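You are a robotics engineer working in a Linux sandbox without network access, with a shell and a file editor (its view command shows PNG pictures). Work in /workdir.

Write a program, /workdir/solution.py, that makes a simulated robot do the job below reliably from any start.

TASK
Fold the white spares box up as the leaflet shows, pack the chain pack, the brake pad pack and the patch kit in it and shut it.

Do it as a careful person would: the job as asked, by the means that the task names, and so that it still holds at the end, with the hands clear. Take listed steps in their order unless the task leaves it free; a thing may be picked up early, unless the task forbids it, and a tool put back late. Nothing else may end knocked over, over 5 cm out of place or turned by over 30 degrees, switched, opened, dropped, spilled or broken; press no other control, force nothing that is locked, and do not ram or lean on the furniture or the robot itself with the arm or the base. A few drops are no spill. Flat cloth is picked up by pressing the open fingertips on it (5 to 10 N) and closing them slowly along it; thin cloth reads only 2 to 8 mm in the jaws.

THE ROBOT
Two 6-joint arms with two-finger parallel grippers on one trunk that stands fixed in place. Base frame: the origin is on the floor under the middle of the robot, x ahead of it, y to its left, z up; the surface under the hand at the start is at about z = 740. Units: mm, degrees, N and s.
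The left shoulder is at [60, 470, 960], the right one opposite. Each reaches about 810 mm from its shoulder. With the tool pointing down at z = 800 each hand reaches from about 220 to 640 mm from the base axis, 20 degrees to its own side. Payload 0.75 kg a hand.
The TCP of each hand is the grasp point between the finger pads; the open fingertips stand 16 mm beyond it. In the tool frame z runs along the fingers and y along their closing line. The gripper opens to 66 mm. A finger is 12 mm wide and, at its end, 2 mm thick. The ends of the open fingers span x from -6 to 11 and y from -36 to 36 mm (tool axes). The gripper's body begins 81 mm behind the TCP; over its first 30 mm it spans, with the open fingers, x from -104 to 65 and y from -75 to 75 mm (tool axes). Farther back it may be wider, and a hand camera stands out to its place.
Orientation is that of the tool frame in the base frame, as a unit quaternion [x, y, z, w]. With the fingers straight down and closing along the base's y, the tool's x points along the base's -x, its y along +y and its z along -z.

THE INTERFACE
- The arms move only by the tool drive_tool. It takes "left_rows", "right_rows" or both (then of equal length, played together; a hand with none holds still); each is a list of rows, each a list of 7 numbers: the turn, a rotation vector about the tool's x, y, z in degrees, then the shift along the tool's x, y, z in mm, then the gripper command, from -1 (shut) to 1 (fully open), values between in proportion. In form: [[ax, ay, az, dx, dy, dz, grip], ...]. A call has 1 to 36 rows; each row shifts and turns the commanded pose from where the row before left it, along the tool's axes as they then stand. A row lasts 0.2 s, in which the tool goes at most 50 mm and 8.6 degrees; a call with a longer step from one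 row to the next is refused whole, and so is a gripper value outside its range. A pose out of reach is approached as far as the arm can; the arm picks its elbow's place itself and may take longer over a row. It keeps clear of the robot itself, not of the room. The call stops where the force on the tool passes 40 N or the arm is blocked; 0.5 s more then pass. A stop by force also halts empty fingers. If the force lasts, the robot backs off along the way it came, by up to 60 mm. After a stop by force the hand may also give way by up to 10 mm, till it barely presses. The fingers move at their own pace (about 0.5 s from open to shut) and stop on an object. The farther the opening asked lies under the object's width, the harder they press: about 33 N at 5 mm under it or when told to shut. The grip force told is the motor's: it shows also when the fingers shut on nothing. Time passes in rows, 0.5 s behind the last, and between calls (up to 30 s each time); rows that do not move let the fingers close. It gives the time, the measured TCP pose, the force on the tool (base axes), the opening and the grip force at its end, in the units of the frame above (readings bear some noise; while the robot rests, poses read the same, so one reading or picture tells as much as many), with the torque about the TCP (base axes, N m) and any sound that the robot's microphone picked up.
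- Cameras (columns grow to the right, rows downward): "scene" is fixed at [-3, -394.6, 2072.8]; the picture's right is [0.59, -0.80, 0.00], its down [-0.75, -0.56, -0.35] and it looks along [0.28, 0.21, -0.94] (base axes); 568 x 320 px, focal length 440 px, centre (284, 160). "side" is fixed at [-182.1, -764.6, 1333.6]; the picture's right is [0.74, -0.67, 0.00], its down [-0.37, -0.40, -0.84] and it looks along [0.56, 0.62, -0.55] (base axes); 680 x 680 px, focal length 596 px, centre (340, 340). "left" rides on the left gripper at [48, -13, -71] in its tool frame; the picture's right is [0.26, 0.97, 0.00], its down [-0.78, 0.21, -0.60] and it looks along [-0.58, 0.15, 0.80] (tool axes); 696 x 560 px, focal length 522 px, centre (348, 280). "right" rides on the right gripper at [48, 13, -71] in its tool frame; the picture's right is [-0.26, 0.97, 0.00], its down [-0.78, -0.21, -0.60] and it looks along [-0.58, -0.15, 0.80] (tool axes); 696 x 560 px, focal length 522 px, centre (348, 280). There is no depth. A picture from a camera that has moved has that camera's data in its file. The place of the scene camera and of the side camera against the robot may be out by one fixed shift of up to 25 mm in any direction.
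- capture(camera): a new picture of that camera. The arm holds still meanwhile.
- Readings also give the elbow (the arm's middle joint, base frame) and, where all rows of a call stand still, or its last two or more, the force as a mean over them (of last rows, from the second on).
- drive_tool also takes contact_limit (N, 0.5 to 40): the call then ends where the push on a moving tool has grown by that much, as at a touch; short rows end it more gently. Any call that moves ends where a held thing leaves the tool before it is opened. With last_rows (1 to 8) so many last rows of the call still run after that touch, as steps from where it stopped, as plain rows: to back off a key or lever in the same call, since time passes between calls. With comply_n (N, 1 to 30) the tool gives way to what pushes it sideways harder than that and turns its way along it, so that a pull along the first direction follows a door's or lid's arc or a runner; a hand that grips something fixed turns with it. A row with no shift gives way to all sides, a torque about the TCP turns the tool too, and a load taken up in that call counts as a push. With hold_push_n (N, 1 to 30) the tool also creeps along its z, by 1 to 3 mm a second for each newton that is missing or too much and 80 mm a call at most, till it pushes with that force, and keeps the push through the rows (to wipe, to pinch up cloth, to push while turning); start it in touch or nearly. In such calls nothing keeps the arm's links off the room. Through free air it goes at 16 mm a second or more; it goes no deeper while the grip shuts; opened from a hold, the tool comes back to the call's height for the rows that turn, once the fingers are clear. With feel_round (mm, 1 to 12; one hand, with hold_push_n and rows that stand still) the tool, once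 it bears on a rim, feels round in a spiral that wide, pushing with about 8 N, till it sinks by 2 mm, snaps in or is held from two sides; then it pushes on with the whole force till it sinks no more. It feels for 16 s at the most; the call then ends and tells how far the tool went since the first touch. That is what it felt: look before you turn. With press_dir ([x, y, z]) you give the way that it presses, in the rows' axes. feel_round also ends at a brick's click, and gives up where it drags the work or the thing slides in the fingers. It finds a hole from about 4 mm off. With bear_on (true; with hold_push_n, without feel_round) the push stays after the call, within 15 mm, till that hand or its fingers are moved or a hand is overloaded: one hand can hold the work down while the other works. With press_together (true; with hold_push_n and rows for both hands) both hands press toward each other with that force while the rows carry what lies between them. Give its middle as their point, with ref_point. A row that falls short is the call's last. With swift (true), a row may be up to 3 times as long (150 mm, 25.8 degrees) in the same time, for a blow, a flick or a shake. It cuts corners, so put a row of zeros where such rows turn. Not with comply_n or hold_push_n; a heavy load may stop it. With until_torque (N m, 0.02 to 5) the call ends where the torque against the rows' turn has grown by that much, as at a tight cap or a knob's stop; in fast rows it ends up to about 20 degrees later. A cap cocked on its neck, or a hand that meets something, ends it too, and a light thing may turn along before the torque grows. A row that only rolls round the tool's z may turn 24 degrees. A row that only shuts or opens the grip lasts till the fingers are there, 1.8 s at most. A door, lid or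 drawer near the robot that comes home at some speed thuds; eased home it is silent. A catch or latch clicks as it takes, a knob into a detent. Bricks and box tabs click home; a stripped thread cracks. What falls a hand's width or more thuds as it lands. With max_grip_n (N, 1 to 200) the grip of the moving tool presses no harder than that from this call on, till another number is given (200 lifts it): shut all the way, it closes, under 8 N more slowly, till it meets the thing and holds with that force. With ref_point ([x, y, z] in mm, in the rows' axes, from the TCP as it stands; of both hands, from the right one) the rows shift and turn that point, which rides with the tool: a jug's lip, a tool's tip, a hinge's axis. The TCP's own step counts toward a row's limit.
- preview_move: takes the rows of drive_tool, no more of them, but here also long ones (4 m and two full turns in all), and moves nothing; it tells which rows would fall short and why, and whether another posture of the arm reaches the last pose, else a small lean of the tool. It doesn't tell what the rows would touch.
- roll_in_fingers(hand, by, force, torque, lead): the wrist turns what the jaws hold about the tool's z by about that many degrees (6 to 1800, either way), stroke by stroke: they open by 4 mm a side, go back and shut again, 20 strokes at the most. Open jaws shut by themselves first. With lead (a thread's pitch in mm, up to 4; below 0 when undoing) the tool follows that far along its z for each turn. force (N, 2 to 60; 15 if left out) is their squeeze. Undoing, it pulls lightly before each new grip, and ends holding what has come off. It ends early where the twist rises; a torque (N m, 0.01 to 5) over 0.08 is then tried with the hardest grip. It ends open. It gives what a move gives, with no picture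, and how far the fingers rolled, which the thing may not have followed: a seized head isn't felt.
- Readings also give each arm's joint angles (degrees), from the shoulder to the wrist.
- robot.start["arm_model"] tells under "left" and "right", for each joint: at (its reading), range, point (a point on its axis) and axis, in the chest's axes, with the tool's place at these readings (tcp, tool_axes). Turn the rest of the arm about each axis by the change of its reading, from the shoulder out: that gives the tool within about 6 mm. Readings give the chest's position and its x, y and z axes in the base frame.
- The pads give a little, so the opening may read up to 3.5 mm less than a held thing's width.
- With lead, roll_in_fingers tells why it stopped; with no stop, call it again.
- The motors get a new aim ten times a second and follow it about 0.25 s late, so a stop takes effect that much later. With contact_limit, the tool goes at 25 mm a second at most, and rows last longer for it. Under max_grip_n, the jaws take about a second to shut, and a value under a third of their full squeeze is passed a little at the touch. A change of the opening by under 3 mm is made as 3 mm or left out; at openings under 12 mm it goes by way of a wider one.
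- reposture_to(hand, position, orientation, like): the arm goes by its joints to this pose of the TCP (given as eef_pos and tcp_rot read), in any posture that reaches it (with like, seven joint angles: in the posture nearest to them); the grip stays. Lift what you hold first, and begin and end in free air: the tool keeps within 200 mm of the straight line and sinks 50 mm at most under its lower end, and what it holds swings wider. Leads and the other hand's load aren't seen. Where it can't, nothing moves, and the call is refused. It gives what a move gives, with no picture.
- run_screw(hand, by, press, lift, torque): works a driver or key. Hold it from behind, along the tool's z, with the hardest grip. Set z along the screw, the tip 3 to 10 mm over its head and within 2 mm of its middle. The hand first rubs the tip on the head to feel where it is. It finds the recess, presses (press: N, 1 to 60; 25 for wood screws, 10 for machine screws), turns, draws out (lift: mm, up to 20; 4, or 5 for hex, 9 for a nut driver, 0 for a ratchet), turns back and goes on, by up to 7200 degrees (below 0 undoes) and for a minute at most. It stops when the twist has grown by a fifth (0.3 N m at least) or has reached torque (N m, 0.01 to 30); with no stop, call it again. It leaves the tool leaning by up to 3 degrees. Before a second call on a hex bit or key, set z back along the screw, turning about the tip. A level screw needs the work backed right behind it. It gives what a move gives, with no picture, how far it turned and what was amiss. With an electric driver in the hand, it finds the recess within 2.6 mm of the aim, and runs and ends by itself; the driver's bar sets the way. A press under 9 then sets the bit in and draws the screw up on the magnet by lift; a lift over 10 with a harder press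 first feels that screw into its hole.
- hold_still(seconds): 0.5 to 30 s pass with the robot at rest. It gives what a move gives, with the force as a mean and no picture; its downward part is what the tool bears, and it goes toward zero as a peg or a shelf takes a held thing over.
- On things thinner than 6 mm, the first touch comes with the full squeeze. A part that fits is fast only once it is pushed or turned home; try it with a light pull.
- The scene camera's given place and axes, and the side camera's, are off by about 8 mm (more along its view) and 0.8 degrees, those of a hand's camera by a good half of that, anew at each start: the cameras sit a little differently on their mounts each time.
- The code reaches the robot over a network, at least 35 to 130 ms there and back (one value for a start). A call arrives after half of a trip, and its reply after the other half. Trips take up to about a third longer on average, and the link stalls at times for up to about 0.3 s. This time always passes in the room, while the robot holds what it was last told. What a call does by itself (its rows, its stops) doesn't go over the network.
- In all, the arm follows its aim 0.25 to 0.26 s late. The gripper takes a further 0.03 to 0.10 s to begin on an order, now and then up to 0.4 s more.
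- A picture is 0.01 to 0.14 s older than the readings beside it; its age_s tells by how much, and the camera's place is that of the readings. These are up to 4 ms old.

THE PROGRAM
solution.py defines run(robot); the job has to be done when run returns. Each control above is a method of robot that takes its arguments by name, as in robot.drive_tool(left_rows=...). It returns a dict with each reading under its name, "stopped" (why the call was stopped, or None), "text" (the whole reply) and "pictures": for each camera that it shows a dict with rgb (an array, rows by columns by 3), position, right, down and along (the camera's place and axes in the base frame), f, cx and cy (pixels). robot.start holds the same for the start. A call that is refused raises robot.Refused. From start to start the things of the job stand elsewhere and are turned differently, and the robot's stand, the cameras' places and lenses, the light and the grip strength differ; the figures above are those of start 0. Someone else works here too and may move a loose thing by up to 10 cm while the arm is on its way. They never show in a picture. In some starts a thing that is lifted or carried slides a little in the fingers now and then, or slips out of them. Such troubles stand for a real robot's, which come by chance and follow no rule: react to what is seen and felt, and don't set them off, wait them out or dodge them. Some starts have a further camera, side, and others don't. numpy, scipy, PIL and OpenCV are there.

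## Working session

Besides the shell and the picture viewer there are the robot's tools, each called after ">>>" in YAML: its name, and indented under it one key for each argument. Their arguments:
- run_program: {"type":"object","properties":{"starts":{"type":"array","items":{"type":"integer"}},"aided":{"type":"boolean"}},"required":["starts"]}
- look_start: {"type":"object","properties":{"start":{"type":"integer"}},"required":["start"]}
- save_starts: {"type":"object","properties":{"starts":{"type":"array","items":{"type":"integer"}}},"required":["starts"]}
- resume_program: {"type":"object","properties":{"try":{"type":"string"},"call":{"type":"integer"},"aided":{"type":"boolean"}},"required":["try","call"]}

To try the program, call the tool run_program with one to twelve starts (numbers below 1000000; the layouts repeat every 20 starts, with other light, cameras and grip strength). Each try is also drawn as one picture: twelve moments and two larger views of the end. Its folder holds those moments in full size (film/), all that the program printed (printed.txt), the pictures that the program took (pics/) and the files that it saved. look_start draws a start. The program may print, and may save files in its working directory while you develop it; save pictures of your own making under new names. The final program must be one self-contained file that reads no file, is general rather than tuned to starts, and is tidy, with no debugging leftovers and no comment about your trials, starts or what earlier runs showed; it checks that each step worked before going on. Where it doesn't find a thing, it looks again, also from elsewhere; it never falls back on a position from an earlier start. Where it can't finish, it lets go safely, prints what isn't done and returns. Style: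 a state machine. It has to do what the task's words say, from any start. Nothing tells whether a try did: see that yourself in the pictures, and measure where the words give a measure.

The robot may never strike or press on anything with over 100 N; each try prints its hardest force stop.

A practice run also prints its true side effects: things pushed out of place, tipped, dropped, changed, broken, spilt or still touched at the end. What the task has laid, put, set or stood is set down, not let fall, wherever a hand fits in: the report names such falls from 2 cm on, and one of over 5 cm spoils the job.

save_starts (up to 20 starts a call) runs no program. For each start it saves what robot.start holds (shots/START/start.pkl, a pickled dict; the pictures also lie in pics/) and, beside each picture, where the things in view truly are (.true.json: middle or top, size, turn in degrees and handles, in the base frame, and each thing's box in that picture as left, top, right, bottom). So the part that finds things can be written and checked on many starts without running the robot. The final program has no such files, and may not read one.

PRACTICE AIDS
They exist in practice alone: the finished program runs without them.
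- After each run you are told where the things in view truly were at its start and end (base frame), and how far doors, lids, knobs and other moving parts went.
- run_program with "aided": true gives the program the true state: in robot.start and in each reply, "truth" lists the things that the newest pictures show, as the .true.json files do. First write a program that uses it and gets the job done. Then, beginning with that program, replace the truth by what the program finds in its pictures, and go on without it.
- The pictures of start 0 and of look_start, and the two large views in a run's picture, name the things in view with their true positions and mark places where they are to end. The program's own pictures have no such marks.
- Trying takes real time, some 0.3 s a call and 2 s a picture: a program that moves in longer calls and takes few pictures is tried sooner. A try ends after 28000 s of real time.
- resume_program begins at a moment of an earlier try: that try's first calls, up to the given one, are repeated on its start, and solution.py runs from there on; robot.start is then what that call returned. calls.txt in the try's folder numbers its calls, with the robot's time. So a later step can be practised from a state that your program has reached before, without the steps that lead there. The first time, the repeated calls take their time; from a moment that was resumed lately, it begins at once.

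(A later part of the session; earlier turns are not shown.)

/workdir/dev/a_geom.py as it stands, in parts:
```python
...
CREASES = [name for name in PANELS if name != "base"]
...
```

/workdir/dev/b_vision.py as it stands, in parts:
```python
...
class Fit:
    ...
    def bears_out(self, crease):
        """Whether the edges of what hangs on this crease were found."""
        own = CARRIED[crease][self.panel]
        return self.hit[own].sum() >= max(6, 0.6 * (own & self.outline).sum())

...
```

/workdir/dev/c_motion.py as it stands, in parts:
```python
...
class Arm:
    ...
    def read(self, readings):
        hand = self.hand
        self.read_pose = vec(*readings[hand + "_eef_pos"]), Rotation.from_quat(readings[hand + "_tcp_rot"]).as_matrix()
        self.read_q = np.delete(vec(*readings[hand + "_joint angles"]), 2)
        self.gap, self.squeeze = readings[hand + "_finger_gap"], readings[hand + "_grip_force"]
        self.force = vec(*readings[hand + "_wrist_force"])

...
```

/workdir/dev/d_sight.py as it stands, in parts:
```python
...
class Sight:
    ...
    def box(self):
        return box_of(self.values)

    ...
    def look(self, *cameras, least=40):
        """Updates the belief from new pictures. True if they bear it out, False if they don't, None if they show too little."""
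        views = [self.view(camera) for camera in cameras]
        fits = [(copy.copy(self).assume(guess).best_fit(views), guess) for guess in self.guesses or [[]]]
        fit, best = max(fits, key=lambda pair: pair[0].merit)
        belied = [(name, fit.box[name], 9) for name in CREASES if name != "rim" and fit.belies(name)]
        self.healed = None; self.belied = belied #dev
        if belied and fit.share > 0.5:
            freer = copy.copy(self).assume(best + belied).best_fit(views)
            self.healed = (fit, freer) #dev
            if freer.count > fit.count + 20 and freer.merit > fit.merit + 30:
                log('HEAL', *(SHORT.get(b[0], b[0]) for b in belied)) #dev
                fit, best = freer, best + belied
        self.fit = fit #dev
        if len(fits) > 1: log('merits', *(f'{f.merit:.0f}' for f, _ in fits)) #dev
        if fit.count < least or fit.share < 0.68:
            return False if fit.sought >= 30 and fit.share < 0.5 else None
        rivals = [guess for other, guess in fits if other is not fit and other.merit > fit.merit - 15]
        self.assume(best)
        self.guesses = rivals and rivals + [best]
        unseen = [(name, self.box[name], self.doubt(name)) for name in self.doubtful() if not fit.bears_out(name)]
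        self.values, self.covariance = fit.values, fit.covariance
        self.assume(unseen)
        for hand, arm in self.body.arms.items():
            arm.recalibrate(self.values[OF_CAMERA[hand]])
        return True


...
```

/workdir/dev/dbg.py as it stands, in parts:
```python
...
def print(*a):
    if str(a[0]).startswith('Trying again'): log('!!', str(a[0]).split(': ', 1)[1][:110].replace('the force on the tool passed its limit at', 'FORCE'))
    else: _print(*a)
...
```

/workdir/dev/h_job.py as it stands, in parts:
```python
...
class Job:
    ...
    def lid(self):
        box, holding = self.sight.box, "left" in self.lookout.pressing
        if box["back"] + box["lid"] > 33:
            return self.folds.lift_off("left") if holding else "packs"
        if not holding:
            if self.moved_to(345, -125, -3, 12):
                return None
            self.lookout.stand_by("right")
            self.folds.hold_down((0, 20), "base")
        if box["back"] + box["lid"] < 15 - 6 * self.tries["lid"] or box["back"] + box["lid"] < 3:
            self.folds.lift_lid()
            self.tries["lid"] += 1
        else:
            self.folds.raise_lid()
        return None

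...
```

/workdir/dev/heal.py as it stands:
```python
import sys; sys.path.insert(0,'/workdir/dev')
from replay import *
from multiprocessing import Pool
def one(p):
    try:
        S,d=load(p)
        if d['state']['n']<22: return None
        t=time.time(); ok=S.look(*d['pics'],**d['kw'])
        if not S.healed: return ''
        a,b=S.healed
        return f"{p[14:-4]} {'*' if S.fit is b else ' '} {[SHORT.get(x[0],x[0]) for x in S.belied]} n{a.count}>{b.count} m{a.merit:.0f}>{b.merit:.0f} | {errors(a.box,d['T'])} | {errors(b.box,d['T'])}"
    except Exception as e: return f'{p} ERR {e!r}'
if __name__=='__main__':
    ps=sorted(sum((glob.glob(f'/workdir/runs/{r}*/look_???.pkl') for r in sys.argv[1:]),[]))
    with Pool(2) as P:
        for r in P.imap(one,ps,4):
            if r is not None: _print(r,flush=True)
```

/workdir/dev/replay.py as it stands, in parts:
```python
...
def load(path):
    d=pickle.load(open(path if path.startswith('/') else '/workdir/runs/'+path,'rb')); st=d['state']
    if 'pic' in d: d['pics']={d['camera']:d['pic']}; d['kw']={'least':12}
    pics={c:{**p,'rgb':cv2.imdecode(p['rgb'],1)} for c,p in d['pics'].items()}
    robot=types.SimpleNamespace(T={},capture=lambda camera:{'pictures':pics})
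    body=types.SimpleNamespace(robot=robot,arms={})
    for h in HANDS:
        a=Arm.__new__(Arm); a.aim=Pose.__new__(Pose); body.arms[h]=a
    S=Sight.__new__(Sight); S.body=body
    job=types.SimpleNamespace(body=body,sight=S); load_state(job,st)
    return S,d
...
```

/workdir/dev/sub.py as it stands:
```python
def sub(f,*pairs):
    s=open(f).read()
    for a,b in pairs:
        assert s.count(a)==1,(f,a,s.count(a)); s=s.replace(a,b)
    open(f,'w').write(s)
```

```bash
cd /workdir/dev; sed -i 's/_print(r,flush=True)/sys.stdout.write(r+"\\n"); sys.stdout.flush()/' heal.py; OMP_NUM_THREADS=1 nohup python3 heal.py 098 089 > /tmp/heal.txt 2>&1 &
sleep 420; grep -v '^$' /tmp/heal.txt | cut -c1-170 | head -70; wc -l /tmp/heal.txt; cat g_pack.py b_wpacks.py
```

```text
089_start11/look_303   ['FBE'] n275>287 m297>311 | x+6.7 yaw+0.7 rim-9.9 inner+10.7 | x+6.7 yaw+0.7 rim-9.9 inner+10.7 FBE+3.4
/workdir/runs/089_start11/look_330.pkl ERR AttributeError("'types.SimpleNamespace' object has no attribute 'folds'")
/workdir/runs/089_start11/look_337.pkl ERR AttributeError("'types.SimpleNamespace' object has no attribute 'folds'")
/workdir/runs/089_start11/look_340.pkl ERR AttributeError("'types.SimpleNamespace' object has no attribute 'folds'")
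/workdir/runs/089_start11/look_347.pkl ERR AttributeError("'types.SimpleNamespace' object has no attribute 'folds'")
/workdir/runs/089_start11/look_349.pkl ERR AttributeError("'types.SimpleNamespace' object has no attribute 'folds'")
/workdir/runs/089_start11/look_357.pkl ERR AttributeError("'types.SimpleNamespace' object has no attribute 'folds'")
/workdir/runs/089_start11/look_359.pkl ERR AttributeError("'types.SimpleNamespace' object has no attribute 'folds'")
/workdir/runs/089_start11/look_366.pkl ERR AttributeError("'types.SimpleNamespace' object has no attribute 'folds'")
/workdir/runs/089_start11/look_368.pkl ERR AttributeError("'types.SimpleNamespace' object has no attribute 'folds'")
/workdir/runs/089_start11/look_374.pkl ERR AttributeError("'types.SimpleNamespace' object has no attribute 'folds'")
/workdir/runs/089_start11/look_376.pkl ERR AttributeError("'types.SimpleNamespace' object has no attribute 'folds'")
/workdir/runs/089_start11/look_382.pkl ERR AttributeError("'types.SimpleNamespace' object has no attribute 'folds'")
/workdir/runs/089_start11/look_384.pkl ERR AttributeError("'types.SimpleNamespace' object has no attribute 'folds'")
/workdir/runs/089_start11/look_390.pkl ERR AttributeError("'types.SimpleNamespace' object has no attribute 'folds'")
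/workdir/runs/089_start11/look_392.pkl ERR AttributeError("'types.SimpleNamespace' object has no attribute 'folds'")
/workdir/runs/089_start11/look_398.pkl ERR AttributeError("'types.SimpleNamespace' object has no attribute 'folds'")
/workdir/runs/089_start11/look_400.pkl ERR AttributeError("'types.SimpleNamespace' object has no attribute 'folds'")
/workdir/runs/089_start11/look_406.pkl ERR AttributeError("'types.SimpleNamespace' object has no attribute 'folds'")
/workdir/runs/089_start11/look_409.pkl ERR AttributeError("'types.SimpleNamespace' object has no attribute 'folds'")
/workdir/runs/089_start11/look_416.pkl ERR AttributeError("'types.SimpleNamespace' object has no attribute 'folds'")
/workdir/runs/089_start11/look_418.pkl ERR AttributeError("'types.SimpleNamespace' object has no attribute 'folds'")
/workdir/runs/089_start11/look_425.pkl ERR AttributeError("'types.SimpleNamespace' object has no attribute 'folds'")
/workdir/runs/089_start11/look_427.pkl ERR AttributeError("'types.SimpleNamespace' object has no attribute 'folds'")
/workdir/runs/089_start11/look_433.pkl ERR AttributeError("'types.SimpleNamespace' object has no attribute 'folds'")
/workdir/runs/089_start11/look_435.pkl ERR AttributeError("'types.SimpleNamespace' object has no attribute 'folds'")
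/workdir/runs/089_start11/look_442.pkl ERR AttributeError("'types.SimpleNamespace' object has no attribute 'folds'")
/workdir/runs/089_start11/look_444.pkl ERR AttributeError("'types.SimpleNamespace' object has no attribute 'folds'")
/workdir/runs/089_start11/look_451.pkl ERR AttributeError("'types.SimpleNamespace' object has no attribute 'folds'")
/workdir/runs/089_start11/look_453.pkl ERR AttributeError("'types.SimpleNamespace' object has no attribute 'folds'")
/workdir/runs/089_start11/look_459.pkl ERR AttributeError("'types.SimpleNamespace' object has no attribute 'folds'")
/workdir/runs/089_start11/look_461.pkl ERR AttributeError("'types.SimpleNamespace' object has no attribute 'folds'")
/workdir/runs/089_start11/look_467.pkl ERR AttributeError("'types.SimpleNamespace' object has no attribute 'folds'")
/workdir/runs/089_start11/look_469.pkl ERR AttributeError("'types.SimpleNamespace' object has no attribute 'folds'")
/workdir/runs/089_start11/look_476.pkl ERR AttributeError("'types.SimpleNamespace' object has no attribute 'folds'")
/workdir/runs/089_start11/look_479.pkl ERR AttributeError("'types.SimpleNamespace' object has no attribute 'folds'")
/workdir/runs/089_start11/look_483.pkl ERR AttributeError("'types.SimpleNamespace' object has no attribute 'folds'")
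/workdir/runs/089_start11/look_491.pkl ERR AttributeError("'types.SimpleNamespace' object has no attribute 'folds'")
/workdir/runs/089_start11/look_493.pkl ERR AttributeError("'types.SimpleNamespace' object has no attribute 'folds'")
/workdir/runs/089_start11/look_500.pkl ERR AttributeError("'types.SimpleNamespace' object has no attribute 'folds'")
/workdir/runs/089_start11/look_504.pkl ERR AttributeError("'types.SimpleNamespace' object has no attribute 'folds'")
/workdir/runs/089_start11/look_520.pkl ERR AttributeError("'types.SimpleNamespace' object has no attribute 'folds'")
/workdir/runs/089_start11/look_536.pkl ERR AttributeError("'types.SimpleNamespace' object has no attribute 'folds'")
/workdir/runs/089_start11/look_551.pkl ERR AttributeError("'types.SimpleNamespace' object has no attribute 'folds'")
/workdir/runs/089_start11/look_564.pkl ERR AttributeError("'types.SimpleNamespace' object has no attribute 'folds'")
/workdir/runs/089_start11/look_569.pkl ERR AttributeError("'types.SimpleNamespace' object has no attribute 'folds'")
/workdir/runs/089_start11/look_580.pkl ERR AttributeError("'types.SimpleNamespace' object has no attribute 'folds'")
089_start12/look_254   ['FFE'] n88>104 m82>115 | x+8.0 y+4.9 FFE+8.3 | x+8.1 y+5.1
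089_start12/look_262   ['FBE'] n49>50 m44>46 | x+9.5 y+3.5 FBE-3.8 FFE+8.3 | x+9.5 y+3.4 FFE+8.3
089_start12/look_264   ['FFE'] n102>109 m96>111 | x+9.7 y+3.8 FFE+8.2 | x+9.4 y+3.6 FFE+3.2
089_start12/look_277 * ['FFE'] n177>198 m179>216 | x+8.4 y+3.5 FFE+8.1 | x+8.4 y+3.7
089_start12/look_340   ['FFE'] n276>288 m263>296 | x+5.5 y+3.9 NBE+3.1 rim-7.4 FFE+7.1 inner+6.7 | x+5.1 y+4.2 NBE+3.1 rim-7.8 inner+7.2
089_start12/look_350   ['NBE'] n26>39 m18>44 | x+6.7 y+4.8 NBE+3.3 rim-6.8 FFE+7.2 inner+6.3 | x+6.7 y+4.8 rim-6.8 FFE+7.2 inner+6.3
089_start12/look_354   ['FFE'] n93>108 m70>103 | x+6.8 y+4.9 NBE+3.3 rim-7.0 FFE+7.0 inner+6.5 | x+7.0 y+4.6 NBE+3.3 rim-7.0 inner+6.5
089_start12/look_363   ['FFE'] n328>338 m336>356 | x+7.6 y+3.8 NBE+2.9 rim-6.8 FFE+6.3 inner+4.5 | x+7.5 y+4.0 NBE+2.8 rim-7.1 inner+4.6
089_start12/look_365   ['FFE'] n67>80 m47>76 | x+7.7 y+3.7 NBE+2.9 rim-6.4 FFE+5.9 inner+4.6 | x+7.7 y+3.7 NBE+2.9 rim-6.3 inner+4.6
089_start12/look_372   ['FFE'] n305>323 m281>321 | x+7.5 y+3.8 NBE+3.2 rim-6.9 FFE+5.7 inner+5.2 | x+7.6 y+3.9 NBE+3.1 rim-6.9 inner+5.1
089_start12/look_374   ['FFE'] n67>81 m48>80 | x+7.6 y+3.9 NBE+3.2 rim-6.9 FFE+5.7 inner+5.2 | x+7.5 y+3.9 NBE+3.2 rim-6.9 inner+5.2
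089_start12/look_381   ['FFE'] n266>282 m267>301 | x+7.3 y+4.6 NBE+3.2 rim-6.8 FFE+6.0 inner+5.9 | x+7.5 y+5.0 NBE+3.1 rim-7.2 inner+6.1
089_start12/look_392   ['NBE'] n28>38 m22>40 | x+7.0 y+3.9 NBE+3.0 rim-7.1 FFE+6.0 inner+6.1 | x+6.9 y+4.1 rim-7.1 FFE+6.0 inner+6.1
089_start12/look_396   ['FFE'] n92>93 m84>92 | x+6.4 y+2.8 NBE+3.1 rim-6.9 FFE+6.0 inner+6.3 | x+6.3 y+2.8 NBE+3.1 rim-6.9 inner+6.3
/workdir/runs/089_start12/look_422.pkl ERR AttributeError("'types.SimpleNamespace' object has no attribute 'folds'")
/workdir/runs/089_start12/look_429.pkl ERR AttributeError("'types.SimpleNamespace' object has no attribute 'folds'")
/workdir/runs/089_start12/look_432.pkl ERR AttributeError("'types.SimpleNamespace' object has no attribute 'folds'")
/workdir/runs/089_start12/look_439.pkl ERR AttributeError("'types.SimpleNamespace' object has no attribute 'folds'")
/workdir/runs/089_start12/look_441.pkl ERR AttributeError("'types.SimpleNamespace' object has no attribute 'folds'")
/workdir/runs/089_start12/look_448.pkl ERR AttributeError("'types.SimpleNamespace' object has no attribute 'folds'")
/workdir/runs/089_start12/look_450.pkl ERR AttributeError("'types.SimpleNamespace' object has no attribute 'folds'")
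/workdir/runs/089_start12/look_457.pkl ERR AttributeError("'types.SimpleNamespace' object has no attribute 'folds'")
/workdir/runs/089_start12/look_459.pkl ERR AttributeError("'types.SimpleNamespace' object has no attribute 'folds'")
1749 /tmp/heal.txt


# ---------------------------------------------------------------- packing

BERTHS = {"chain pack": (54, 0), "brake pad pack": (-56, 8), "patch kit": (-2, 8)}
GRIP_DEPTH, GENTLE = 11, 12
OVER_WALLS = BENCH + 110        # with the fingertips this high, a held pack passes over the box's walls
GOOD_FIT = 0.66


def gripping(pack, tilt, gap, toward, **options):
    """The left hand across a pack's width, leaning along it toward this side, its larger camera underneath."""
    along = pack.R[:, 0] * np.sign(pack.R[:, 0] @ toward)
    return Pose(pack.foot + (pack.size[2] - GRIP_DEPTH) * EZ, frame(-along * sin(tilt) - EZ * cos(tilt), np.cross(EZ, along)),
                gap, **options)


class Packing:
    """Finding the packs and moving them with the left hand, while the right one looks on."""

    def __init__(self, lookout):
        self.lookout, self.body, self.sight, self.arm = lookout, lookout.body, lookout.sight, lookout.arms["left"]

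    def in_box_frame(self, points):
        return ((points - self.sight.box.origin) @ self.sight.box.R)[..., :2]

    def seen_in(self, view, name):
        spot = spot_pack(view, name)
        if spot is None:
            return None
        within = (abs(self.in_box_frame(spot)) < (HALF_U, HALF_V)).all()
        pack = fit_pack(view, name, spot, (FLOOR,) if within else (BOARD, BENCH))
        t = self.body.robot.things.get(name) #dev
        if t and (within or pack.score > .5): log(f'{name[:2]}{view.camera[0]}{pack.score:.2f}', (pack.foot - vec(*t['centre'][:2], t['foot_top_z'][0])).round(), f"{wrap(2 * (pack.yaw - t['yaw'])) / 2:.0f}") #dev
        return pack if pack.score > GOOD_FIT else None

    def look_from(self, pose):
        self.body.travel("left", pose, SAFE)
        return self.sight.view("left")

    def find(self, name):
        """Looks for a pack with the scene camera and then closely, from several sides if need be."""
        spot = spot_pack(self.sight.view("scene"), name)
        spots = [] if spot is None else [(spot, turn) for turn in (0, 40, -40)]
        spots += [(vec(x, y, BOARD + 70), 0) for y in (100, 260, -80) for x in (430, 310)]
        for spot, turn in spots:
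            guess = Pack(name, vec(*spot[:2], BOARD), 90 + turn)
            pose = gripping(guess, 25, FULL_GAP, EY).shifted((spot[2] - BOARD + 110) * EZ)
            if self.arm.follow([pose]) is not None:
                pack = self.seen_in(self.look_from(pose), name)
                if pack:
                    return pack
        raise Setback(f"the {name} is not to be seen")

    def setting_down(self, name, tilt):
        """The hand's pose at a berth. Next to a side wall the pack is tipped, to keep the outer finger off the wall."""
        box, size, (u, v) = self.sight.box, PACKS[name], BERTHS[name]
        level = gripping(Pack(name, box.at(u, v, CARD), box["yaw"] + 90), tilt, size[1], box.v)
        side = np.sign(u) * (abs(u) > 40)
        edge, turn = box.at(u - side * size[1] / 2, v, CARD), rot(box.v, -15 * side)
        return Pose(edge + turn @ (level.tip() - edge), turn @ level.R, size[1], grip=0)

    def pick(self, name):
        """Takes a pack in the way that suits its berth. Returns the hand's pose and its tilt."""
        pack = self.find(name)
        for _ in range(3):
            gap, toward = min(FULL_GAP, pack.size[1] + 18), unit(SHOULDER["left"] - pack.foot) + EY
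            tilt = min((22, 28), key=lambda t: t + sum(self.arm.strain([pose.shifted(80 * EZ), pose]) for pose in (
                gripping(pack, t, gap, toward), self.setting_down(name, t))))
            above = gripping(pack, tilt, gap, toward).shifted(80 * EZ)
            again = self.seen_in(self.look_from(above), name) or self.find(name)
            moved, pack = np.linalg.norm(again.foot - pack.foot), again
            if moved < 20:
                break
        pose = gripping(pack, tilt, gap, toward, pace=10)
        self.body.move("left", pose.shifted(25 * EZ), pose)
        self.body.grip("left", Pose(pose.tip(), pose.R, gap, grip=0), force=GENTLE)
        self.check_grip(name)
        return Pose(pose.tip(), pose.R, pack.size[1], grip=0), tilt

    def holds(self, name):
        return -5 < self.arm.gap - PACKS[name][1] < 3 and self.arm.squeeze > 3

    def check_grip(self, name):
        if not self.holds(name):
            log(f'g{self.arm.gap:.1f}N{self.arm.squeeze:.0f}') #dev
            raise Setback(f"the {name} is not squarely between the fingers")

    def hover(self, name, pose):
        self.body.travel("left", pose.shifted((OVER_WALLS - pose.tip()[2]) * EZ), OVER_WALLS)
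        self.check_grip(name)

    def set_down(self, down):
        self.body.move("left", down.shifted(68 * EZ), down.shifted(22 * EZ, 12))
        self.body.work("left", down.shifted(-0.5 * EZ, 6))
        log('err', self.sight.box.R.T @ (self.arm.pose().tip() - down.tip()), f'g{self.arm.gap:.1f}') #dev
        released = Pose(down.tip(), down.R, down.gap + 5, grip=down.gap + 5)
        self.body.work("left", released, released)
        self.sight.stirred(1.5, 0.7)
        self.body.move("left", backed_off(released, 20, 8), backed_off(released, 20).shifted(70 * EZ))

    def pack(self, name):
        """Puts a pack in its berth, or back where it lay if the box isn't where it should be."""
        taken, tilt = self.pick(name)
        try:
            self.body.work("left", taken.shifted((OVER_WALLS - taken.tip()[2]) * EZ, 15))
            self.check_grip(name)
            self.hover(name, self.setting_down(name, tilt))
            self.sight.stirred(2, 1)
            if not self.sight.look("right"):
                raise Setback("the box is not where it was")
            self.set_down(self.setting_down(name, tilt))
        except (Setback, self.body.robot.Refused):
            if self.holds(name):
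                self.arm.aim = Pose(self.arm.aim.tip(), self.arm.aim.R, taken.gap, grip=0)
                self.hover(name, taken)
                self.set_down(taken)
            raise

    def lies_well(self, pack):
        """Whether a pack lies on the box's floor, clear of the walls where the wings and the flap will come."""
        corners = self.in_box_frame(pack.corners())
        return bool((corners > (-88, -77)).all() and (corners < (88, 69)).all())

    def packed(self, name):
        """Whether either hand's camera shows this pack well placed in the box."""
        box = self.sight.box
        pack = self.seen_in(self.sight.view("right"), name)
        if not pack or not self.lies_well(pack):
            above = Pose(box.at(0, 0, 165), frame(-box.v * sin(28) - EZ * cos(28), -box.u), FULL_GAP)
            pack = self.seen_in(self.look_from(above), name)
        return bool(pack) and self.lies_well(pack)


# ---------------------------------------------------------------- finding the packs

PACKS = {"chain pack": vec(105, 52, 20), "patch kit": vec(75, 36, 19), "brake pad pack": vec(70, 48, 18)}
BOARD, FLOOR = BENCH + 9, BENCH + CARD


class Pack:
    """A pack that lies flat: the middle of its underside, and the direction of its length."""

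    def __init__(self, name, foot, yaw, score=0.0):
        self.name, self.size, self.foot, self.yaw, self.score = name, PACKS[name], foot, yaw, score
        self.R = rot(EZ, yaw)

    def corners(self):
        return self.foot + cuboid((-0.5, 0.5), (-0.5, 0.5), (0, 1)) * self.size @ self.R.T

    def outline(self, eye):
        """Points on the edges seen from the eye, the way out of the pack at each, and which lie on its silhouette."""
        points, outward, rim = [], [], []
        for axis, side in ((0, 1), (0, -1), (1, 1), (1, -1)):
            out, along = side * self.R[:, axis], self.R[:, 1 - axis]
            line = self.foot + out * self.size[axis] / 2 + along * self.size[1 - axis] * np.linspace(-0.44, 0.44, 10)[:, None]
            face_shows = unit(eye - line[5]) @ out > 0.12
            for height in (self.size[2], 0)[:1 + face_shows]:
                points += list(line + height * EZ)
                outward += [out] * len(line)
                rim += [height == 0 or not face_shows] * len(line)
        return np.array(points), np.array(outward), np.array(rim)


def tint(view, name):
    """How much each pixel has this pack's colour (0 to 1), and the picture in logarithms."""
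    logs = cv2.GaussianBlur(np.log(view.rgb + 12), (0, 0), 0.8)
    r, g, b = np.moveaxis(logs, 2, 0)
    lead = {"chain pack": np.minimum(b - r, 2 * (b - g) + 0.05) - 0.04, "patch kit": g - np.maximum(r, b) - 0.12,
            "brake pad pack": r - g - 1.5 * np.maximum(g - b, 0) - 0.06}[name]
    return np.clip(lead / 0.3, 0, 1) * (view.hidden == 0), logs


def spot_pack(view, name):
    """Where on the bench this pack's colour is thickest, or None."""
    grid = cuboid(np.arange(170, 720, 3.0), np.arange(-560, 560, 3.0), (BOARD + 12,))
    share = np.nan_to_num(sample(tint(view, name)[0], view.project(grid)))
    rows = len(np.unique(grid[:, 0]))
    share = cv2.GaussianBlur(share.reshape(rows, -1), (0, 0), PACKS[name][0] / 12).ravel()
    return grid[share.argmax()] if share.max() > 0.04 else None


def fit_pack(view, name, spot, levels):
    """The pack near this spot whose edges and colour fit the picture best, lying at one of these levels."""
    colour, logs = tint(view, name)
    layers = np.dstack([logs, colour])
    layers[view.hidden > 0] = np.nan

    def best(pack, step, steps, turns):
        blurred = np.pad(cv2.GaussianBlur(layers, (0, 0), 0.4 * step * view.f / np.linalg.norm(spot - view.position)),
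                         ((1, 1), (1, 1), (0, 0)), constant_values=np.nan)
        shifts = cuboid(*[step * np.arange(-steps, steps + 1)] * 2, (0,))
        found = []
        for turn in turns:
            points, outward, rim = Pack(name, pack.foot, pack.yaw + turn).outline(view.position)
            pixels = (view.project(points + side * outward + shifts[:, None]).astype(int) + 1 for side in (-step - 0.3, step + 0.3))
            within, without = (blurred[p[..., 1].clip(0, blurred.shape[0] - 1), p[..., 0].clip(0, blurred.shape[1] - 1)] for p in pixels)
            edge = np.tanh(2 * np.linalg.norm((within - without)[..., :3], axis=2))
            scores = np.nan_to_num(edge + 0.5 * within[..., 3] - without[..., 3] * rim, nan=0.3).mean(1)
            found.append(Pack(name, pack.foot + shifts[scores.argmax()], pack.yaw + turn, scores.max()))
        return max(found, key=lambda p: p.score)

    def at_level(pack, level):
        ray = pack.foot + pack.size[2] * EZ - view.position
        return Pack(name, pack.foot + ray * (level - pack.foot[2]) / ray[2], pack.yaw)
    rough = best(Pack(name, vec(*spot[:2], levels[0]), 0), 3.0, int(PACKS[name][0] / 7.5), np.arange(0, 180, 6))
    closer = (best(at_level(rough, level), 1.3, 4, np.arange(-4.5, 5, 1.5)) for level in levels)
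    return max((best(pack, 0.6, 2, (-0.8, 0, 0.8)) for pack in closer), key=lambda p: p.score)
```

```bash
cd /workdir/dev; pkill -f heal.py; sed -i 's/job=types.SimpleNamespace(body=body,sight=S)/job=types.SimpleNamespace(body=body,sight=S,folds=types.SimpleNamespace())/' replay.py
python3 - <<'E'
s=open('heal.py').read()
s=s.replace('''        return f"{p[14:-4]}''','''        e=lambda f: sum(abs(f.box[k]-x) for k,x in d['T'].items() if k in CREASES and k not in ('rim','inner'))
        return f"{b.count-a.count} {b.merit-a.merit:.0f} {e(b)-e(a):.1f} {p[14:-4]}''')
open('heal.py','w').write(s)
E
OMP_NUM_THREADS=1 timeout 570 python3 heal.py 098 089 > /tmp/heal.txt 2>&1; wc -l /tmp/heal.txt; grep -c ERR /tmp/heal.txt; python3 - <<'E'
L=[l for l in open('/tmp/heal.txt') if l.strip() and 'ERR' not in l]
R=[(int(l.split()[0]),int(l.split()[1]),float(l.split()[2]),l) for l in L]
print(len(R))
for c,m in ((5,10),(8,15),(12,20),(20,30)):
    A=[r for r in R if r[0]>c and r[1]>m]; print(c,m,len(A),'worse',sum(r[2]>2 for r in A),'better',sum(r[2]<-2 for r in A))
for r in R:
    if r[2]>2 and r[0]>5 and r[1]>10: print(r[3][:200],end='')
E
```

```text
1494 /tmp/heal.txt
0
168
5 10 95 worse 40 better 38
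8 15 66 worse 20 better 33
12 20 42 worse 13 better 19
20 30 24 worse 9 better 9
12 14 3.3 089_start11/look_303   ['FBE'] n275>287 m297>311 | x+6.7 yaw+0.7 rim-9.9 inner+10.7 | x+6.7 yaw+0.7 rim-9.9 inner+10.7 FBE+3.4
28 47 2.2 089_start12/look_457 * ['front'] n293>321 m345>392 | x+7.5 y+5.7 | x+6.8 y+4.0
11 22 3.3 089_start14/look_509   ['back', 'FBE', 'NFE'] n273>284 m278>300 | y-2.9 | y-2.5 FBE+3.1
10 18 3.4 089_start15/look_276   ['NBE'] n215>225 m212>230 | y+2.1 | y+2.2 NBE+3.7
6 11 4.7 089_start15/look_285   ['NBE'] n216>222 m218>228 | y+3.8 yaw+0.8 inner+2.9 rim-4.3 | y+2.7 yaw+0.8 inner+4.3 rim-4.4 NBE+3.8
14 21 3.5 089_start15/look_445   ['FBE', 'NBE'] n242>256 m300>321 |  | FBE+3.1
7 12 2.9 089_start15/look_454   ['FBE', 'NBE'] n267>274 m314>326 | front-2.6 | FBE+2.8 front-2.6
13 22 5.8 089_start15/look_463   ['FBE', 'NBE'] n254>267 m306>328 | front-2.7 | FBE+3.0 front-2.7 NBE+4.5
9 17 4.2 089_start27/look_213   ['NBE'] n209>218 m209>226 | x+6.2 y+4.6 inner+8.5 rim-8.8 | x+6.2 y+4.6 inner+8.5 rim-8.8 NBE+4.9
10 15 4.7 089_start27/look_354   ['NBE'] n224>234 m265>280 | x+5.5 y+4.4 | x+5.5 y+4.4 NBE+4.9
9 17 6.8 089_start27/look_362   ['FBE', 'NBE'] n234>243 m276>293 | x+5.8 y+4.9 | x+6.6 y+4.9 NBE+4.8
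7 12 2.7 098_start0/look_361   ['NBE'] n239>246 m274>286 | y+2.8 | y+2.8 NBE+3.1
10 17 4.2 098_start1/look_302   ['NBE'] n272>282 m271>288 | rim-4.4 inner+4.9 FFE+6.8 | NBE+4.5 rim-4.4 inner+4.9 FFE+6.8
10 16 2.8 098_start1/look_311   ['NBE'] n348>358 m362>378 | rim-4.4 inner+4.7 FFE+6.7 | NBE+3.2 rim-4.4 inner+4.7 FFE+6.7
7 11 2.4 098_start1/look_355   ['NBE'] n295>302 m348>359 |  | NBE+2.6
9 15 2.5 098_start1/look_397   ['NBE'] n265>274 m327>342 |  | NBE+3.9
8 13 2.9 098_start1/look_406   ['NBE'] n266>274 m314>328 |  | NBE+4.0
8 14 6.4 098_start1/look_415   ['NBE'] n256>264 m307>321 |  | NBE+4.6 NW-3.4
9 15 4.4 098_start1/look_423   ['NBE'] n271>280 m320>335 |  | NBE+5.1
9 15 4.6 098_start1/look_431   ['NBE'] n243>252 m293>309 | NW-3.8 | NBE+5.0 NW-3.8
9 15 5.2 098_start1/look_439   ['NBE'] n268>277 m336>351 | NW-3.8 | NBE+5.4 NW-3.8
9 15 5.0 098_start1/look_448   ['NBE'] n246>255 m298>313 | NW-3.9 | NBE+5.6 NW-3.9
9 15 4.4 098_start1/look_457   ['NBE'] n249>258 m298>313 | NW-3.9 | NBE+5.6 NW-3.9
8 11 6.1 098_start13/look_349   ['front', 'NBE'] n286>294 m358>369 | y+3.5 | NBE-3.3
17 27 3.4 098_start13/look_357   ['front', 'NBE'] n304>321 m372>399 | y+3.7 | NBE-3.0
30 51 7.0 098_start13/look_375 * ['front', 'NBE'] n234>264 m250>302 | y+3.5 yaw+0.7 | yaw+0.7 NBE+3.7
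35 59 4.9 098_start13/look_384 * ['front', 'NBE'] n221>256 m240>300 | y+3.2 | NBE+3.1
37 63 5.4 098_start13/look_392 * ['front', 'NBE'] n241>278 m263>327 | y+3.3 | NBE+4.3
9 15 4.1 098_start13/look_417   ['FBE', 'NBE'] n239>248 m288>303 | yaw+0.7 NW-2.9 | yaw+0.7 FBE+2.9 NBE+4.7 NW-2.9
9 13 4.0 098_start13/look_426   ['FBE', 'NBE'] n244>253 m295>308 | NW-2.9 | NBE+5.8 NW-2.9
22 42 3.3 098_start18/look_039 * ['front', 'FS'] n41>63 m15>57 | x+2.6 y+5.7 yaw+0.7 | x+3.1 y+5.7 yaw+0.8 FS+3.8
8 13 3.9 098_start18/look_221   ['NBE'] n236>244 m237>251 | x+2.9 y+7.8 yaw+1.1 inner+6.1 rim-4.7 | x+2.9 y+7.9 yaw+1.2 inner+6.2 rim-4.7 NBE+3.9
9 13 2.8 098_start18/look_268   ['NBE'] n379>388 m373>386 | x+3.9 y+7.5 yaw+1.0 inner+9.7 rim-11.8 | x+3.9 y+7.5 yaw+1.0 inner+9.7 rim-11.8 NBE+3.1
6 11 4.0 098_start18/look_277   ['NBE'] n259>265 m267>278 | x+3.4 y+8.1 yaw+1.1 inner+10.0 rim-10.9 | x+3.4 y+8.1 yaw+1.0 inner+10.0 rim-10.8 NBE+5.0
30 48 6.7 098_start18/look_309 * ['front', 'FBE'] n221>251 m248>296 | y+7.2 yaw+1.3 | y+4.1 yaw+1.4 front-3.1
24 36 2.9 098_start18/look_318 * ['front'] n363>387 m398>434 | y+6.5 yaw+1.1 | y+4.4 yaw+1.2 front-2.6
27 47 3.9 098_start18/look_362 * ['front', 'NBE'] n232>259 m253>300 | x+1.9 y+9.3 yaw+1.0 | x+2.0 y+4.2 yaw+1.1 NBE+2.7
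11 23 5.3 098_start18/look_380   ['front'] n238>249 m267>290 | y+9.0 yaw+0.9 | y+3.4 yaw+1.1 front-3.0 NW-2.5
29 48 6.5 098_start18/look_422 * ['front'] n217>246 m244>292 | y+7.4 yaw+0.9 rim-3.0 NW-3.5 | y+3.7 yaw+1.0 front-2.7 NW-3.5 flap+4.4
18 33 2.7 098_start18/look_431   ['front'] n200>218 m243>276 | y+7.2 yaw+1.0 rim-2.9 NBE+2.6 NW-3.6 | y+3.2 yaw+1.1 front-2.9 rim-2.7 NBE+2.5 NW-3.6
```

```bash
cd /workdir/dev; cat > /tmp/e.py <<'E'
from sub import sub
sub('d_sight.py',
('''            if freer.count > fit.count + 20 and freer.merit > fit.merit + 30:
''','''            astray = any(abs(freer.box[name] - angle) > 7 and freer.bears_out(name) for name, angle, _ in belied)
            if astray and freer.count > fit.count + 12 and freer.merit > fit.merit + 20:
'''))
sub('h_job.py',('''box["back"] + box["lid"] < 15 - 6 * self.tries["lid"] or box["back"] + box["lid"] < 3:''','''box["back"] + box["lid"] < max(3, 15 - 6 * self.tries["lid"]):'''))
E
PYTHONPATH=. python3 /tmp/e.py; OMP_NUM_THREADS=1 nohup python3 heal.py 098 089 > /tmp/heal.txt 2>&1 &
cd /workdir/dev; cat a_geom.py; sed -n 1,95p b_vision.py
```

```text
"""Folds a roll-end mailer box from its flat blank, packs three spares in it and shuts it."""
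import copy
import re
from collections import Counter
from itertools import product

import cv2
import numpy as np
from scipy.ndimage import map_coordinates
from scipy.spatial.transform import Rotation


# ---------------------------------------------------------------- geometry

def vec(*values):
    return np.array(values, float)


EX, EY, EZ = np.eye(3)
BENCH = 740.0


def unit(v):
    v = np.asarray(v, float)
    return v / np.maximum(np.linalg.norm(v, axis=-1, keepdims=True), 1e-9)


def cos(degrees):
    return np.cos(np.radians(degrees))


def sin(degrees):
    return np.sin(np.radians(degrees))


def wrap(degrees):
    return (degrees + 180) % 360 - 180


def rot(axis, degrees):
    x, y, z = axis
    k = np.array([[0, -z, y], [z, 0, -x], [-y, x, 0]])
    return np.eye(3) + sin(degrees) * k + (1 - cos(degrees)) * k @ k


def from_rotvec(v):
    return rot(unit(v), np.linalg.norm(v))


def to_rotvec(R):
    return Rotation.from_matrix(R).as_rotvec(degrees=True)


def frame(z, y):
    """The tool's axes for fingers that point along z and close along y."""
    z = unit(z)
    y = unit(np.asarray(y, float) - z * np.dot(y, z))
    return np.column_stack([np.cross(y, z), y, z])


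DOWN = frame(-EZ, EY)


# ---------------------------------------------------------------- the arms

HANDS = ("left", "right")
MIRROR = {"left": -1, "right": 1}
SHOULDER = {"left": vec(60, 470, 960), "right": vec(60, -470, 960)}
UPPER_ARM, FOREARM, HAND = vec(59.55, 0, 300), 300.0, 199.75
FLANGE_TO_TOOL = np.array([[0, 0, 1], [0, 1, 0], [-1, 0, 0]], float)
JOINT_MIN, JOINT_MAX = vec(-175, -104, 2, -175, -105, -175), vec(175, 70, 178, 175, 126, 175)
TIP = vec(2.5, 0, 16.6)
FULL_GAP = 66.0


def chain(hand, q):
    """The tool's pose, and a point and the axis of each joint."""
    s = MIRROR[hand]
    waist = rot(EZ, s * q[0])
    upper = waist @ rot(EY, q[1])
    fore = upper @ rot(EY, q[2] - 90)
    rolled = fore @ rot(EX, s * q[3])
    bent = rolled @ rot(EY, q[4])
    elbow = SHOULDER[hand] + upper @ UPPER_ARM
    wrist = elbow + fore[:, 0] * FOREARM
    points = np.array([SHOULDER[hand], SHOULDER[hand], elbow, wrist, wrist, wrist])
    axes = np.array([s * EZ, waist[:, 1], waist[:, 1], s * fore[:, 0], rolled[:, 1], s * bent[:, 0]])
    return wrist + bent[:, 0] * HAND, bent @ rot(EX, s * q[5]) @ FLANGE_TO_TOOL, points, axes


def joints_for(hand, p, R, near=None):
    """The joint angles for a tool pose, with the wrist turned like `near` if given; None out of reach."""
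    s = MIRROR[hand]
    flange = R @ FLANGE_TO_TOOL.T
    d = p - flange[:, 0] * HAND - SHOULDER[hand]
    out, reach, upper = np.hypot(d[0], d[1]), np.linalg.norm(d), np.linalg.norm(UPPER_ARM)
    c = (upper ** 2 + reach ** 2 - FOREARM ** 2) / (2 * upper * reach)
    if abs(c) > 1:
        return None
    rise = np.arctan2(d[2], out) + np.arccos(c)
    waist = np.degrees(np.arctan2(d[1], d[0]))
    shoulder = np.degrees(np.arctan2(UPPER_ARM[2], UPPER_ARM[0]) - rise)
    pitch = -np.degrees(np.arctan2(d[2] - upper * np.sin(rise), out - upper * np.cos(rise)))
    M = (rot(EZ, waist) @ rot(EY, pitch)).T @ flange
    roll, bend, spin = np.degrees([np.arctan2(M[1, 0], -M[2, 0]), np.arccos(np.clip(M[0, 0], -1, 1)),
                                   np.arctan2(M[0, 1], M[0, 2])])
    arm = (s * waist, shoulder, pitch + 90 - shoulder)
    postures = (vec(*arm, s * roll, bend, s * spin), vec(*arm, wrap(s * roll + 180), -bend, wrap(s * spin + 180)))
    q = postures[0] if near is None else min(postures, key=lambda c: abs(wrap(c[3] - near[3])))
    return q if (q >= JOINT_MIN).all() and (q <= JOINT_MAX).all() else None


def jacobian(hand, q):
    """The TCP's shift (mm) and the tool's turn (degrees) for a degree of each joint."""
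    p, _, points, axes = chain(hand, q)
    return np.vstack([np.radians(np.cross(axes, p - points)).T, axes.T])


def cuboid(xs, ys, zs):
    return np.array([(x, y, z) for x in xs for y in ys for z in zs], float)


def gripper_parts(hand, gap):
    """Convex parts of a gripper as corner points in its tool frame."""
    tip = cuboid((-2.3, 7.4), (0, 1.6), (16.6,))
    waist = cuboid((-20, 18), (4.7, 22.5), (-32,))
    heel = cuboid((-25, 28), (6, 28), (-42, -73))
    parts = [(np.vstack(ends) + (0, gap / 2, 0)) * (1, side, 1)
             for side in (-1, 1) for ends in ((tip, waist), (waist, heel))]
    return parts + [cuboid((-26, 22), (-76, 76), (-80, -101)),
                    cuboid((22, 65), MIRROR[hand] * vec(1, 25), (-66, -92)),
                    cuboid((-105, -30), (-25, 25), (-88, -132)),
                    cuboid((-32, 28), (-28, 28), (-101, -225))]


def arm_parts(hand, q):
    """Convex parts of an arm behind its gripper, in the base frame."""
    _, _, points, _ = chain(hand, q)
    ball = np.vstack([np.eye(3), -np.eye(3), cuboid(*[(-0.6, 0.6)] * 3)])
    foot = SHOULDER[hand] - 120 * EZ
    links = ((foot, points[1], 95), (points[1], points[2], 75), (points[2], points[3], 52))
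    return [np.vstack([a + radius * ball, b + radius * ball]) for a, b, radius in links]


# ---------------------------------------------------------------- the box
# Box frame: origin under the middle of the base, u across, v toward the rolled front wall, w up.

CARD = 3.0
HALF_U, HALF_V, WALL, RIM = 96.5, 81.5, 53.3, 6.6
EAR_V, FLAP_V = 78.2, -288.0


def symmetric(half):
    return half + [(-u, v) for u, v in reversed(half)]


def make_panels():
    """name: (parent, a point on its crease, the crease's axis, outline in the flat blank)."""
    panels = {
        "base": (None, (0, 0), EX, symmetric([(96.5, -81.5), (96.5, 81.5)])),
        "front": ("base", (0, 81.5), EX, symmetric([(97.8, 81.5), (97.8, 134.8)])),
        "rim": ("front", (0, 134.8), EX, symmetric([(94.3, 134.8), (94.3, 141.4)])),
        "inner": ("rim", (0, 141.4), EX, symmetric([(94.2, 141.4), (91.4, 193.5), (71, 193.5), (68, 196.4),
                                                    (38, 196.4), (35, 193.5)])),
        "back": ("base", (0, -81.5), -EX, symmetric([(96.5, -134.5), (96.5, -81.5)])),
        "lid": ("back", (0, -134.5), -EX, symmetric([(92.5, -288), (92.5, -134.5)])),
        "flap": ("lid", (0, -288), -EX, symmetric([(76, -334), (88.2, -288)]))}
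    wing = [(92.5, -282.3), (137.7, -264.8), (137.7, -191), (125.5, -168), (114.4, -153), (101.4, -143), (92.5, -140)]
    side = [(96.5, -78.2), (150, -78.2), (150, 78.2), (96.5, 78.2)]
    ear = [(99, 78.2), (148.3, 78.2), (148.3, 118.8), (138.2, 139), (99, 139)]
    for name, s in (("far", 1), ("near", -1)):
        def mirrored(outline, t=1):
            return [(s * u, t * v) for u, v in outline][::s * t]
        panels[name + " side"] = ("base", (s * 96.5, 0), -s * EY, mirrored(side))
        panels[name + " front ear"] = (name + " side", (s * 124, 78.2), EX, mirrored(ear))
        panels[name + " back ear"] = (name + " side", (s * 124, -78.2), -EX, mirrored(ear, -1))
        panels[name + " wing"] = ("lid", (s * 92.5, -211), -s * EY, mirrored(wing))
    return {name: (parent, vec(*point, CARD / 2), axis, np.array(outline, float))
            for name, (parent, point, axis, outline) in panels.items()}


PANELS = make_panels()
CREASES = [name for name in PANELS if name != "base"]
SLOTS = [np.array([(s * 53.3 + du, v) for du, v in ((-18.2, 73.3), (-18.2, 77.6), (18.2, 77.6), (18.2, 73.3))])
         for s in (-1, 1)]


class Box:
    """The box's pose and the angle of each crease."""
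    POSE = ["x", "y", "z", "roll", "pitch", "yaw"]

    def __init__(self, **values):
        self.values = {**dict.fromkeys(self.POSE + CREASES, 0.0), "z": BENCH, **values}
        v = self.values
        self.origin = vec(v["x"], v["y"], v["z"])
        self.R = from_rotvec((v["roll"], v["pitch"], 0)) @ rot(EZ, v["yaw"])
        self.u, self.v = self.R[:, 0], self.R[:, 1]
        self.placed = {"base": (self.R, self.origin)}
        for name in CREASES:
            parent, point, axis, _ = PANELS[name]
            R, t = self.placed[parent]
            turn = rot(axis, v[name])
            self.placed[name] = (R @ turn, R @ (point - turn @ point) + t)

    def __getitem__(self, name):
        return self.values[name]

    def but(self, changes):
        return Box(**{**self.values, **changes})

    def at(self, u, v, w=0.0, panel="base"):
        """Where a point of the flat blank is now."""
        R, t = self.placed[panel]
        return R @ vec(u, v, w) + t

    def crease(self, name):
        parent, point, axis, _ = PANELS[name]
        R, t = self.placed[parent]
        return R @ point + t, R @ axis


def creases_of(name):
    """The two creases of the front wall's rim lie so close together that they are worked as one."""
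    return ("rim", "inner") if name == "inner" else (name,)


def bend(box, name):
    return sum(box[crease] for crease in creases_of(name))


def middle_of(box, panel):
    outline = PANELS[panel][3]
    return box.at(*(outline.min(0) + outline.max(0)) / 2, CARD, panel)


# ---------------------------------------------------------------- pictures

def sample(image, pixels, order=1):
    return map_coordinates(image, [pixels[..., 1] - 0.5, pixels[..., 0] - 0.5], order=order, cval=np.nan)


class View:
    """A picture with its camera's pose, which is uncertain by `doubt` (mm, degrees) about `pivot`."""

    def __init__(self, picture, R, position, pivot=None, doubt=(3.0, 0.5)):
        self.rgb = picture["rgb"].astype(np.float32)
        self.f, self.centre = picture["f"], vec(picture["cx"], picture["cy"])
        self.R0, self.position0 = R, np.asarray(position, float)
        self.pivot = self.position0 if pivot is None else pivot
        self.doubt = np.repeat(np.asarray(doubt, float), 3)
        self.hidden = np.zeros(self.rgb.shape[:2], np.float32)
        red, self.light = (cv2.GaussianBlur(np.log(self.rgb[..., k] + 25), (0, 0), 0.8) for k in (0, 2))
        self.card = 1.4 * (self.light - 0.75 * red)          # even in shade, card is bluer than the bench
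        self.correct(np.zeros(6))

    def correct(self, error):
        self.error = error
        turn = from_rotvec(error[3:])
        self.R = turn @ self.R0
        self.position = self.pivot + turn @ (self.position0 - self.pivot) + error[:3]

    def project(self, points):
        c = (points - self.position) @ self.R
        return self.centre + self.f * c[..., :2] / np.maximum(c[..., 2:], 1.0)

    def on_plane(self, pixels, z):
        pixels = (np.asarray(pixels, float) - self.centre) / self.f
        rays = np.concatenate([pixels, np.ones(pixels.shape[:-1] + (1,))], -1) @ self.R.T
        return self.position + rays * (z - self.position[2]) / rays[..., 2:]

    def hide(self, parts, margin):
        """Marks what these convex parts cover."""
        mask = np.zeros(self.hidden.shape, np.uint8)
        for part in parts:
            depth = (part - self.position) @ self.R[:, 2] - 8
            ahead, behind = np.flatnonzero(depth > 0), np.flatnonzero(depth <= 0)
            if len(ahead):
                cuts = [part[i] + (part[j] - part[i]) * depth[i] / (depth[i] - depth[j]) for i in ahead for j in behind]
                pixels = self.project(np.vstack([part[ahead], *cuts])).clip(-2e4, 2e4)
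                cv2.fillConvexPoly(mask, cv2.convexHull(pixels.astype(np.int32)), 1)
        self.hidden = np.maximum(self.hidden, cv2.dilate(mask, np.ones((2 * margin + 1,) * 2, np.uint8)))

    def shows(self, pixels):
        return sample(self.hidden, pixels, 0) == 0


def edge_peaks(image, pixels, normals, reach, polarity):
    """The three strongest steps along each normal: their offsets and strengths."""
    offsets = np.arange(-reach - 1, reach + 1.1, 0.5 if reach < 12 else 1.0)
    step = offsets[1] - offsets[0]
    slope = np.gradient(sample(image, pixels[:, None] + normals[:, None] * offsets[:, None]), step, axis=1)
    slope = np.nan_to_num(np.where(polarity[:, None] == 0, abs(slope), slope * polarity[:, None]))
    before, here, after = slope[:, :-2], slope[:, 1:-1], slope[:, 2:]
    peaks = np.where((here > before) & (here >= after) & (here > 0), here, 0)
    best = np.argsort(-peaks, axis=1)[:, :3]
    before, here, after, strength = (np.take_along_axis(a, best, 1) for a in (before, here, after, peaks))
    shift = 0.5 * (before - after) / np.minimum(before - 2 * here + after, -1e-9)
    return offsets[1:-1][best] + step * shift.clip(-1, 1), strength


# ---------------------------------------------------------------- where a hand's camera really sits

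MOUNT = {hand: (frame(vec(-0.5772, -0.153 * s, 0.8021), vec(-0.7753, -0.2057 * s, -0.5971)), vec(48.1, 12.7 * s, -70.7))
         for hand, s in MIRROR.items()}
FINGER_EDGES = [((5.8, 0.18, 16.68), (-0.7, 0.08, 16.48)), ((7.8, 3.1, 14.7), (13.7, 14.7, -13.3)),
                ((-3.1, 0.3, 14.0), (-14.7, 3.5, -18.6))]


def find_mount(hand, picture, gap):
    """The camera's pose in the tool frame, from the outlines of the open fingers, and the share that fits."""
    t = np.linspace(0, 1, 12)[:, None]
    points = np.vstack([np.add(a, np.subtract(b, a) * t) for a, b in FINGER_EDGES]) + (0, gap / 2, 0)
    along = np.repeat([unit(np.subtract(b, a)) for a, b in FINGER_EDGES], len(t), 0)
    points, along = (np.vstack([a * (1, -1, 1), a]) for a in (points, along))
    view = View(picture, *MOUNT[hand], doubt=(3.5, 0.4))
    bright = cv2.GaussianBlur(np.log(view.rgb.max(2) + 25), (0, 0), 0.8)
    pixels = view.project(points)
    middles = np.repeat(pixels.reshape(2, -1, 2).mean(1), len(points) // 2, 0)
    normals = unit((view.project(points + 0.1 * along) - pixels)[:, ::-1] * (-1, 1))
    normals *= np.sign(((pixels - middles) * normals).sum(1))[:, None]
    coarse = cv2.GaussianBlur(bright, (0, 0), 2.5)
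    shifts = cuboid(*[np.arange(-12, 12.1, 1.0)] * 3)
    tried = view.project(points[::2] - shifts[:, None])
    steps = np.nan_to_num(sample(coarse, tried + 4 * normals[::2]) - sample(coarse, tried - 4 * normals[::2]))
    view.correct(np.r_[shifts[np.tanh(3 * steps).sum(1).argmax()], 0, 0, 0])
    for reach in (10, 5, 3):
        pixels = view.project(points)
        offsets, strength = edge_peaks(bright, pixels, normals, reach, np.ones(len(points)))
```

```bash
cd /workdir/dev; while pgrep -f heal.py >/dev/null; do sleep 10; done; wc -l /tmp/heal.txt; grep -F '*' /tmp/heal.txt | cut -c1-190
```

```text
Still running in the background as job /tmp/bash_jobs.1000/feff8f2db041 (pid 12728).
```

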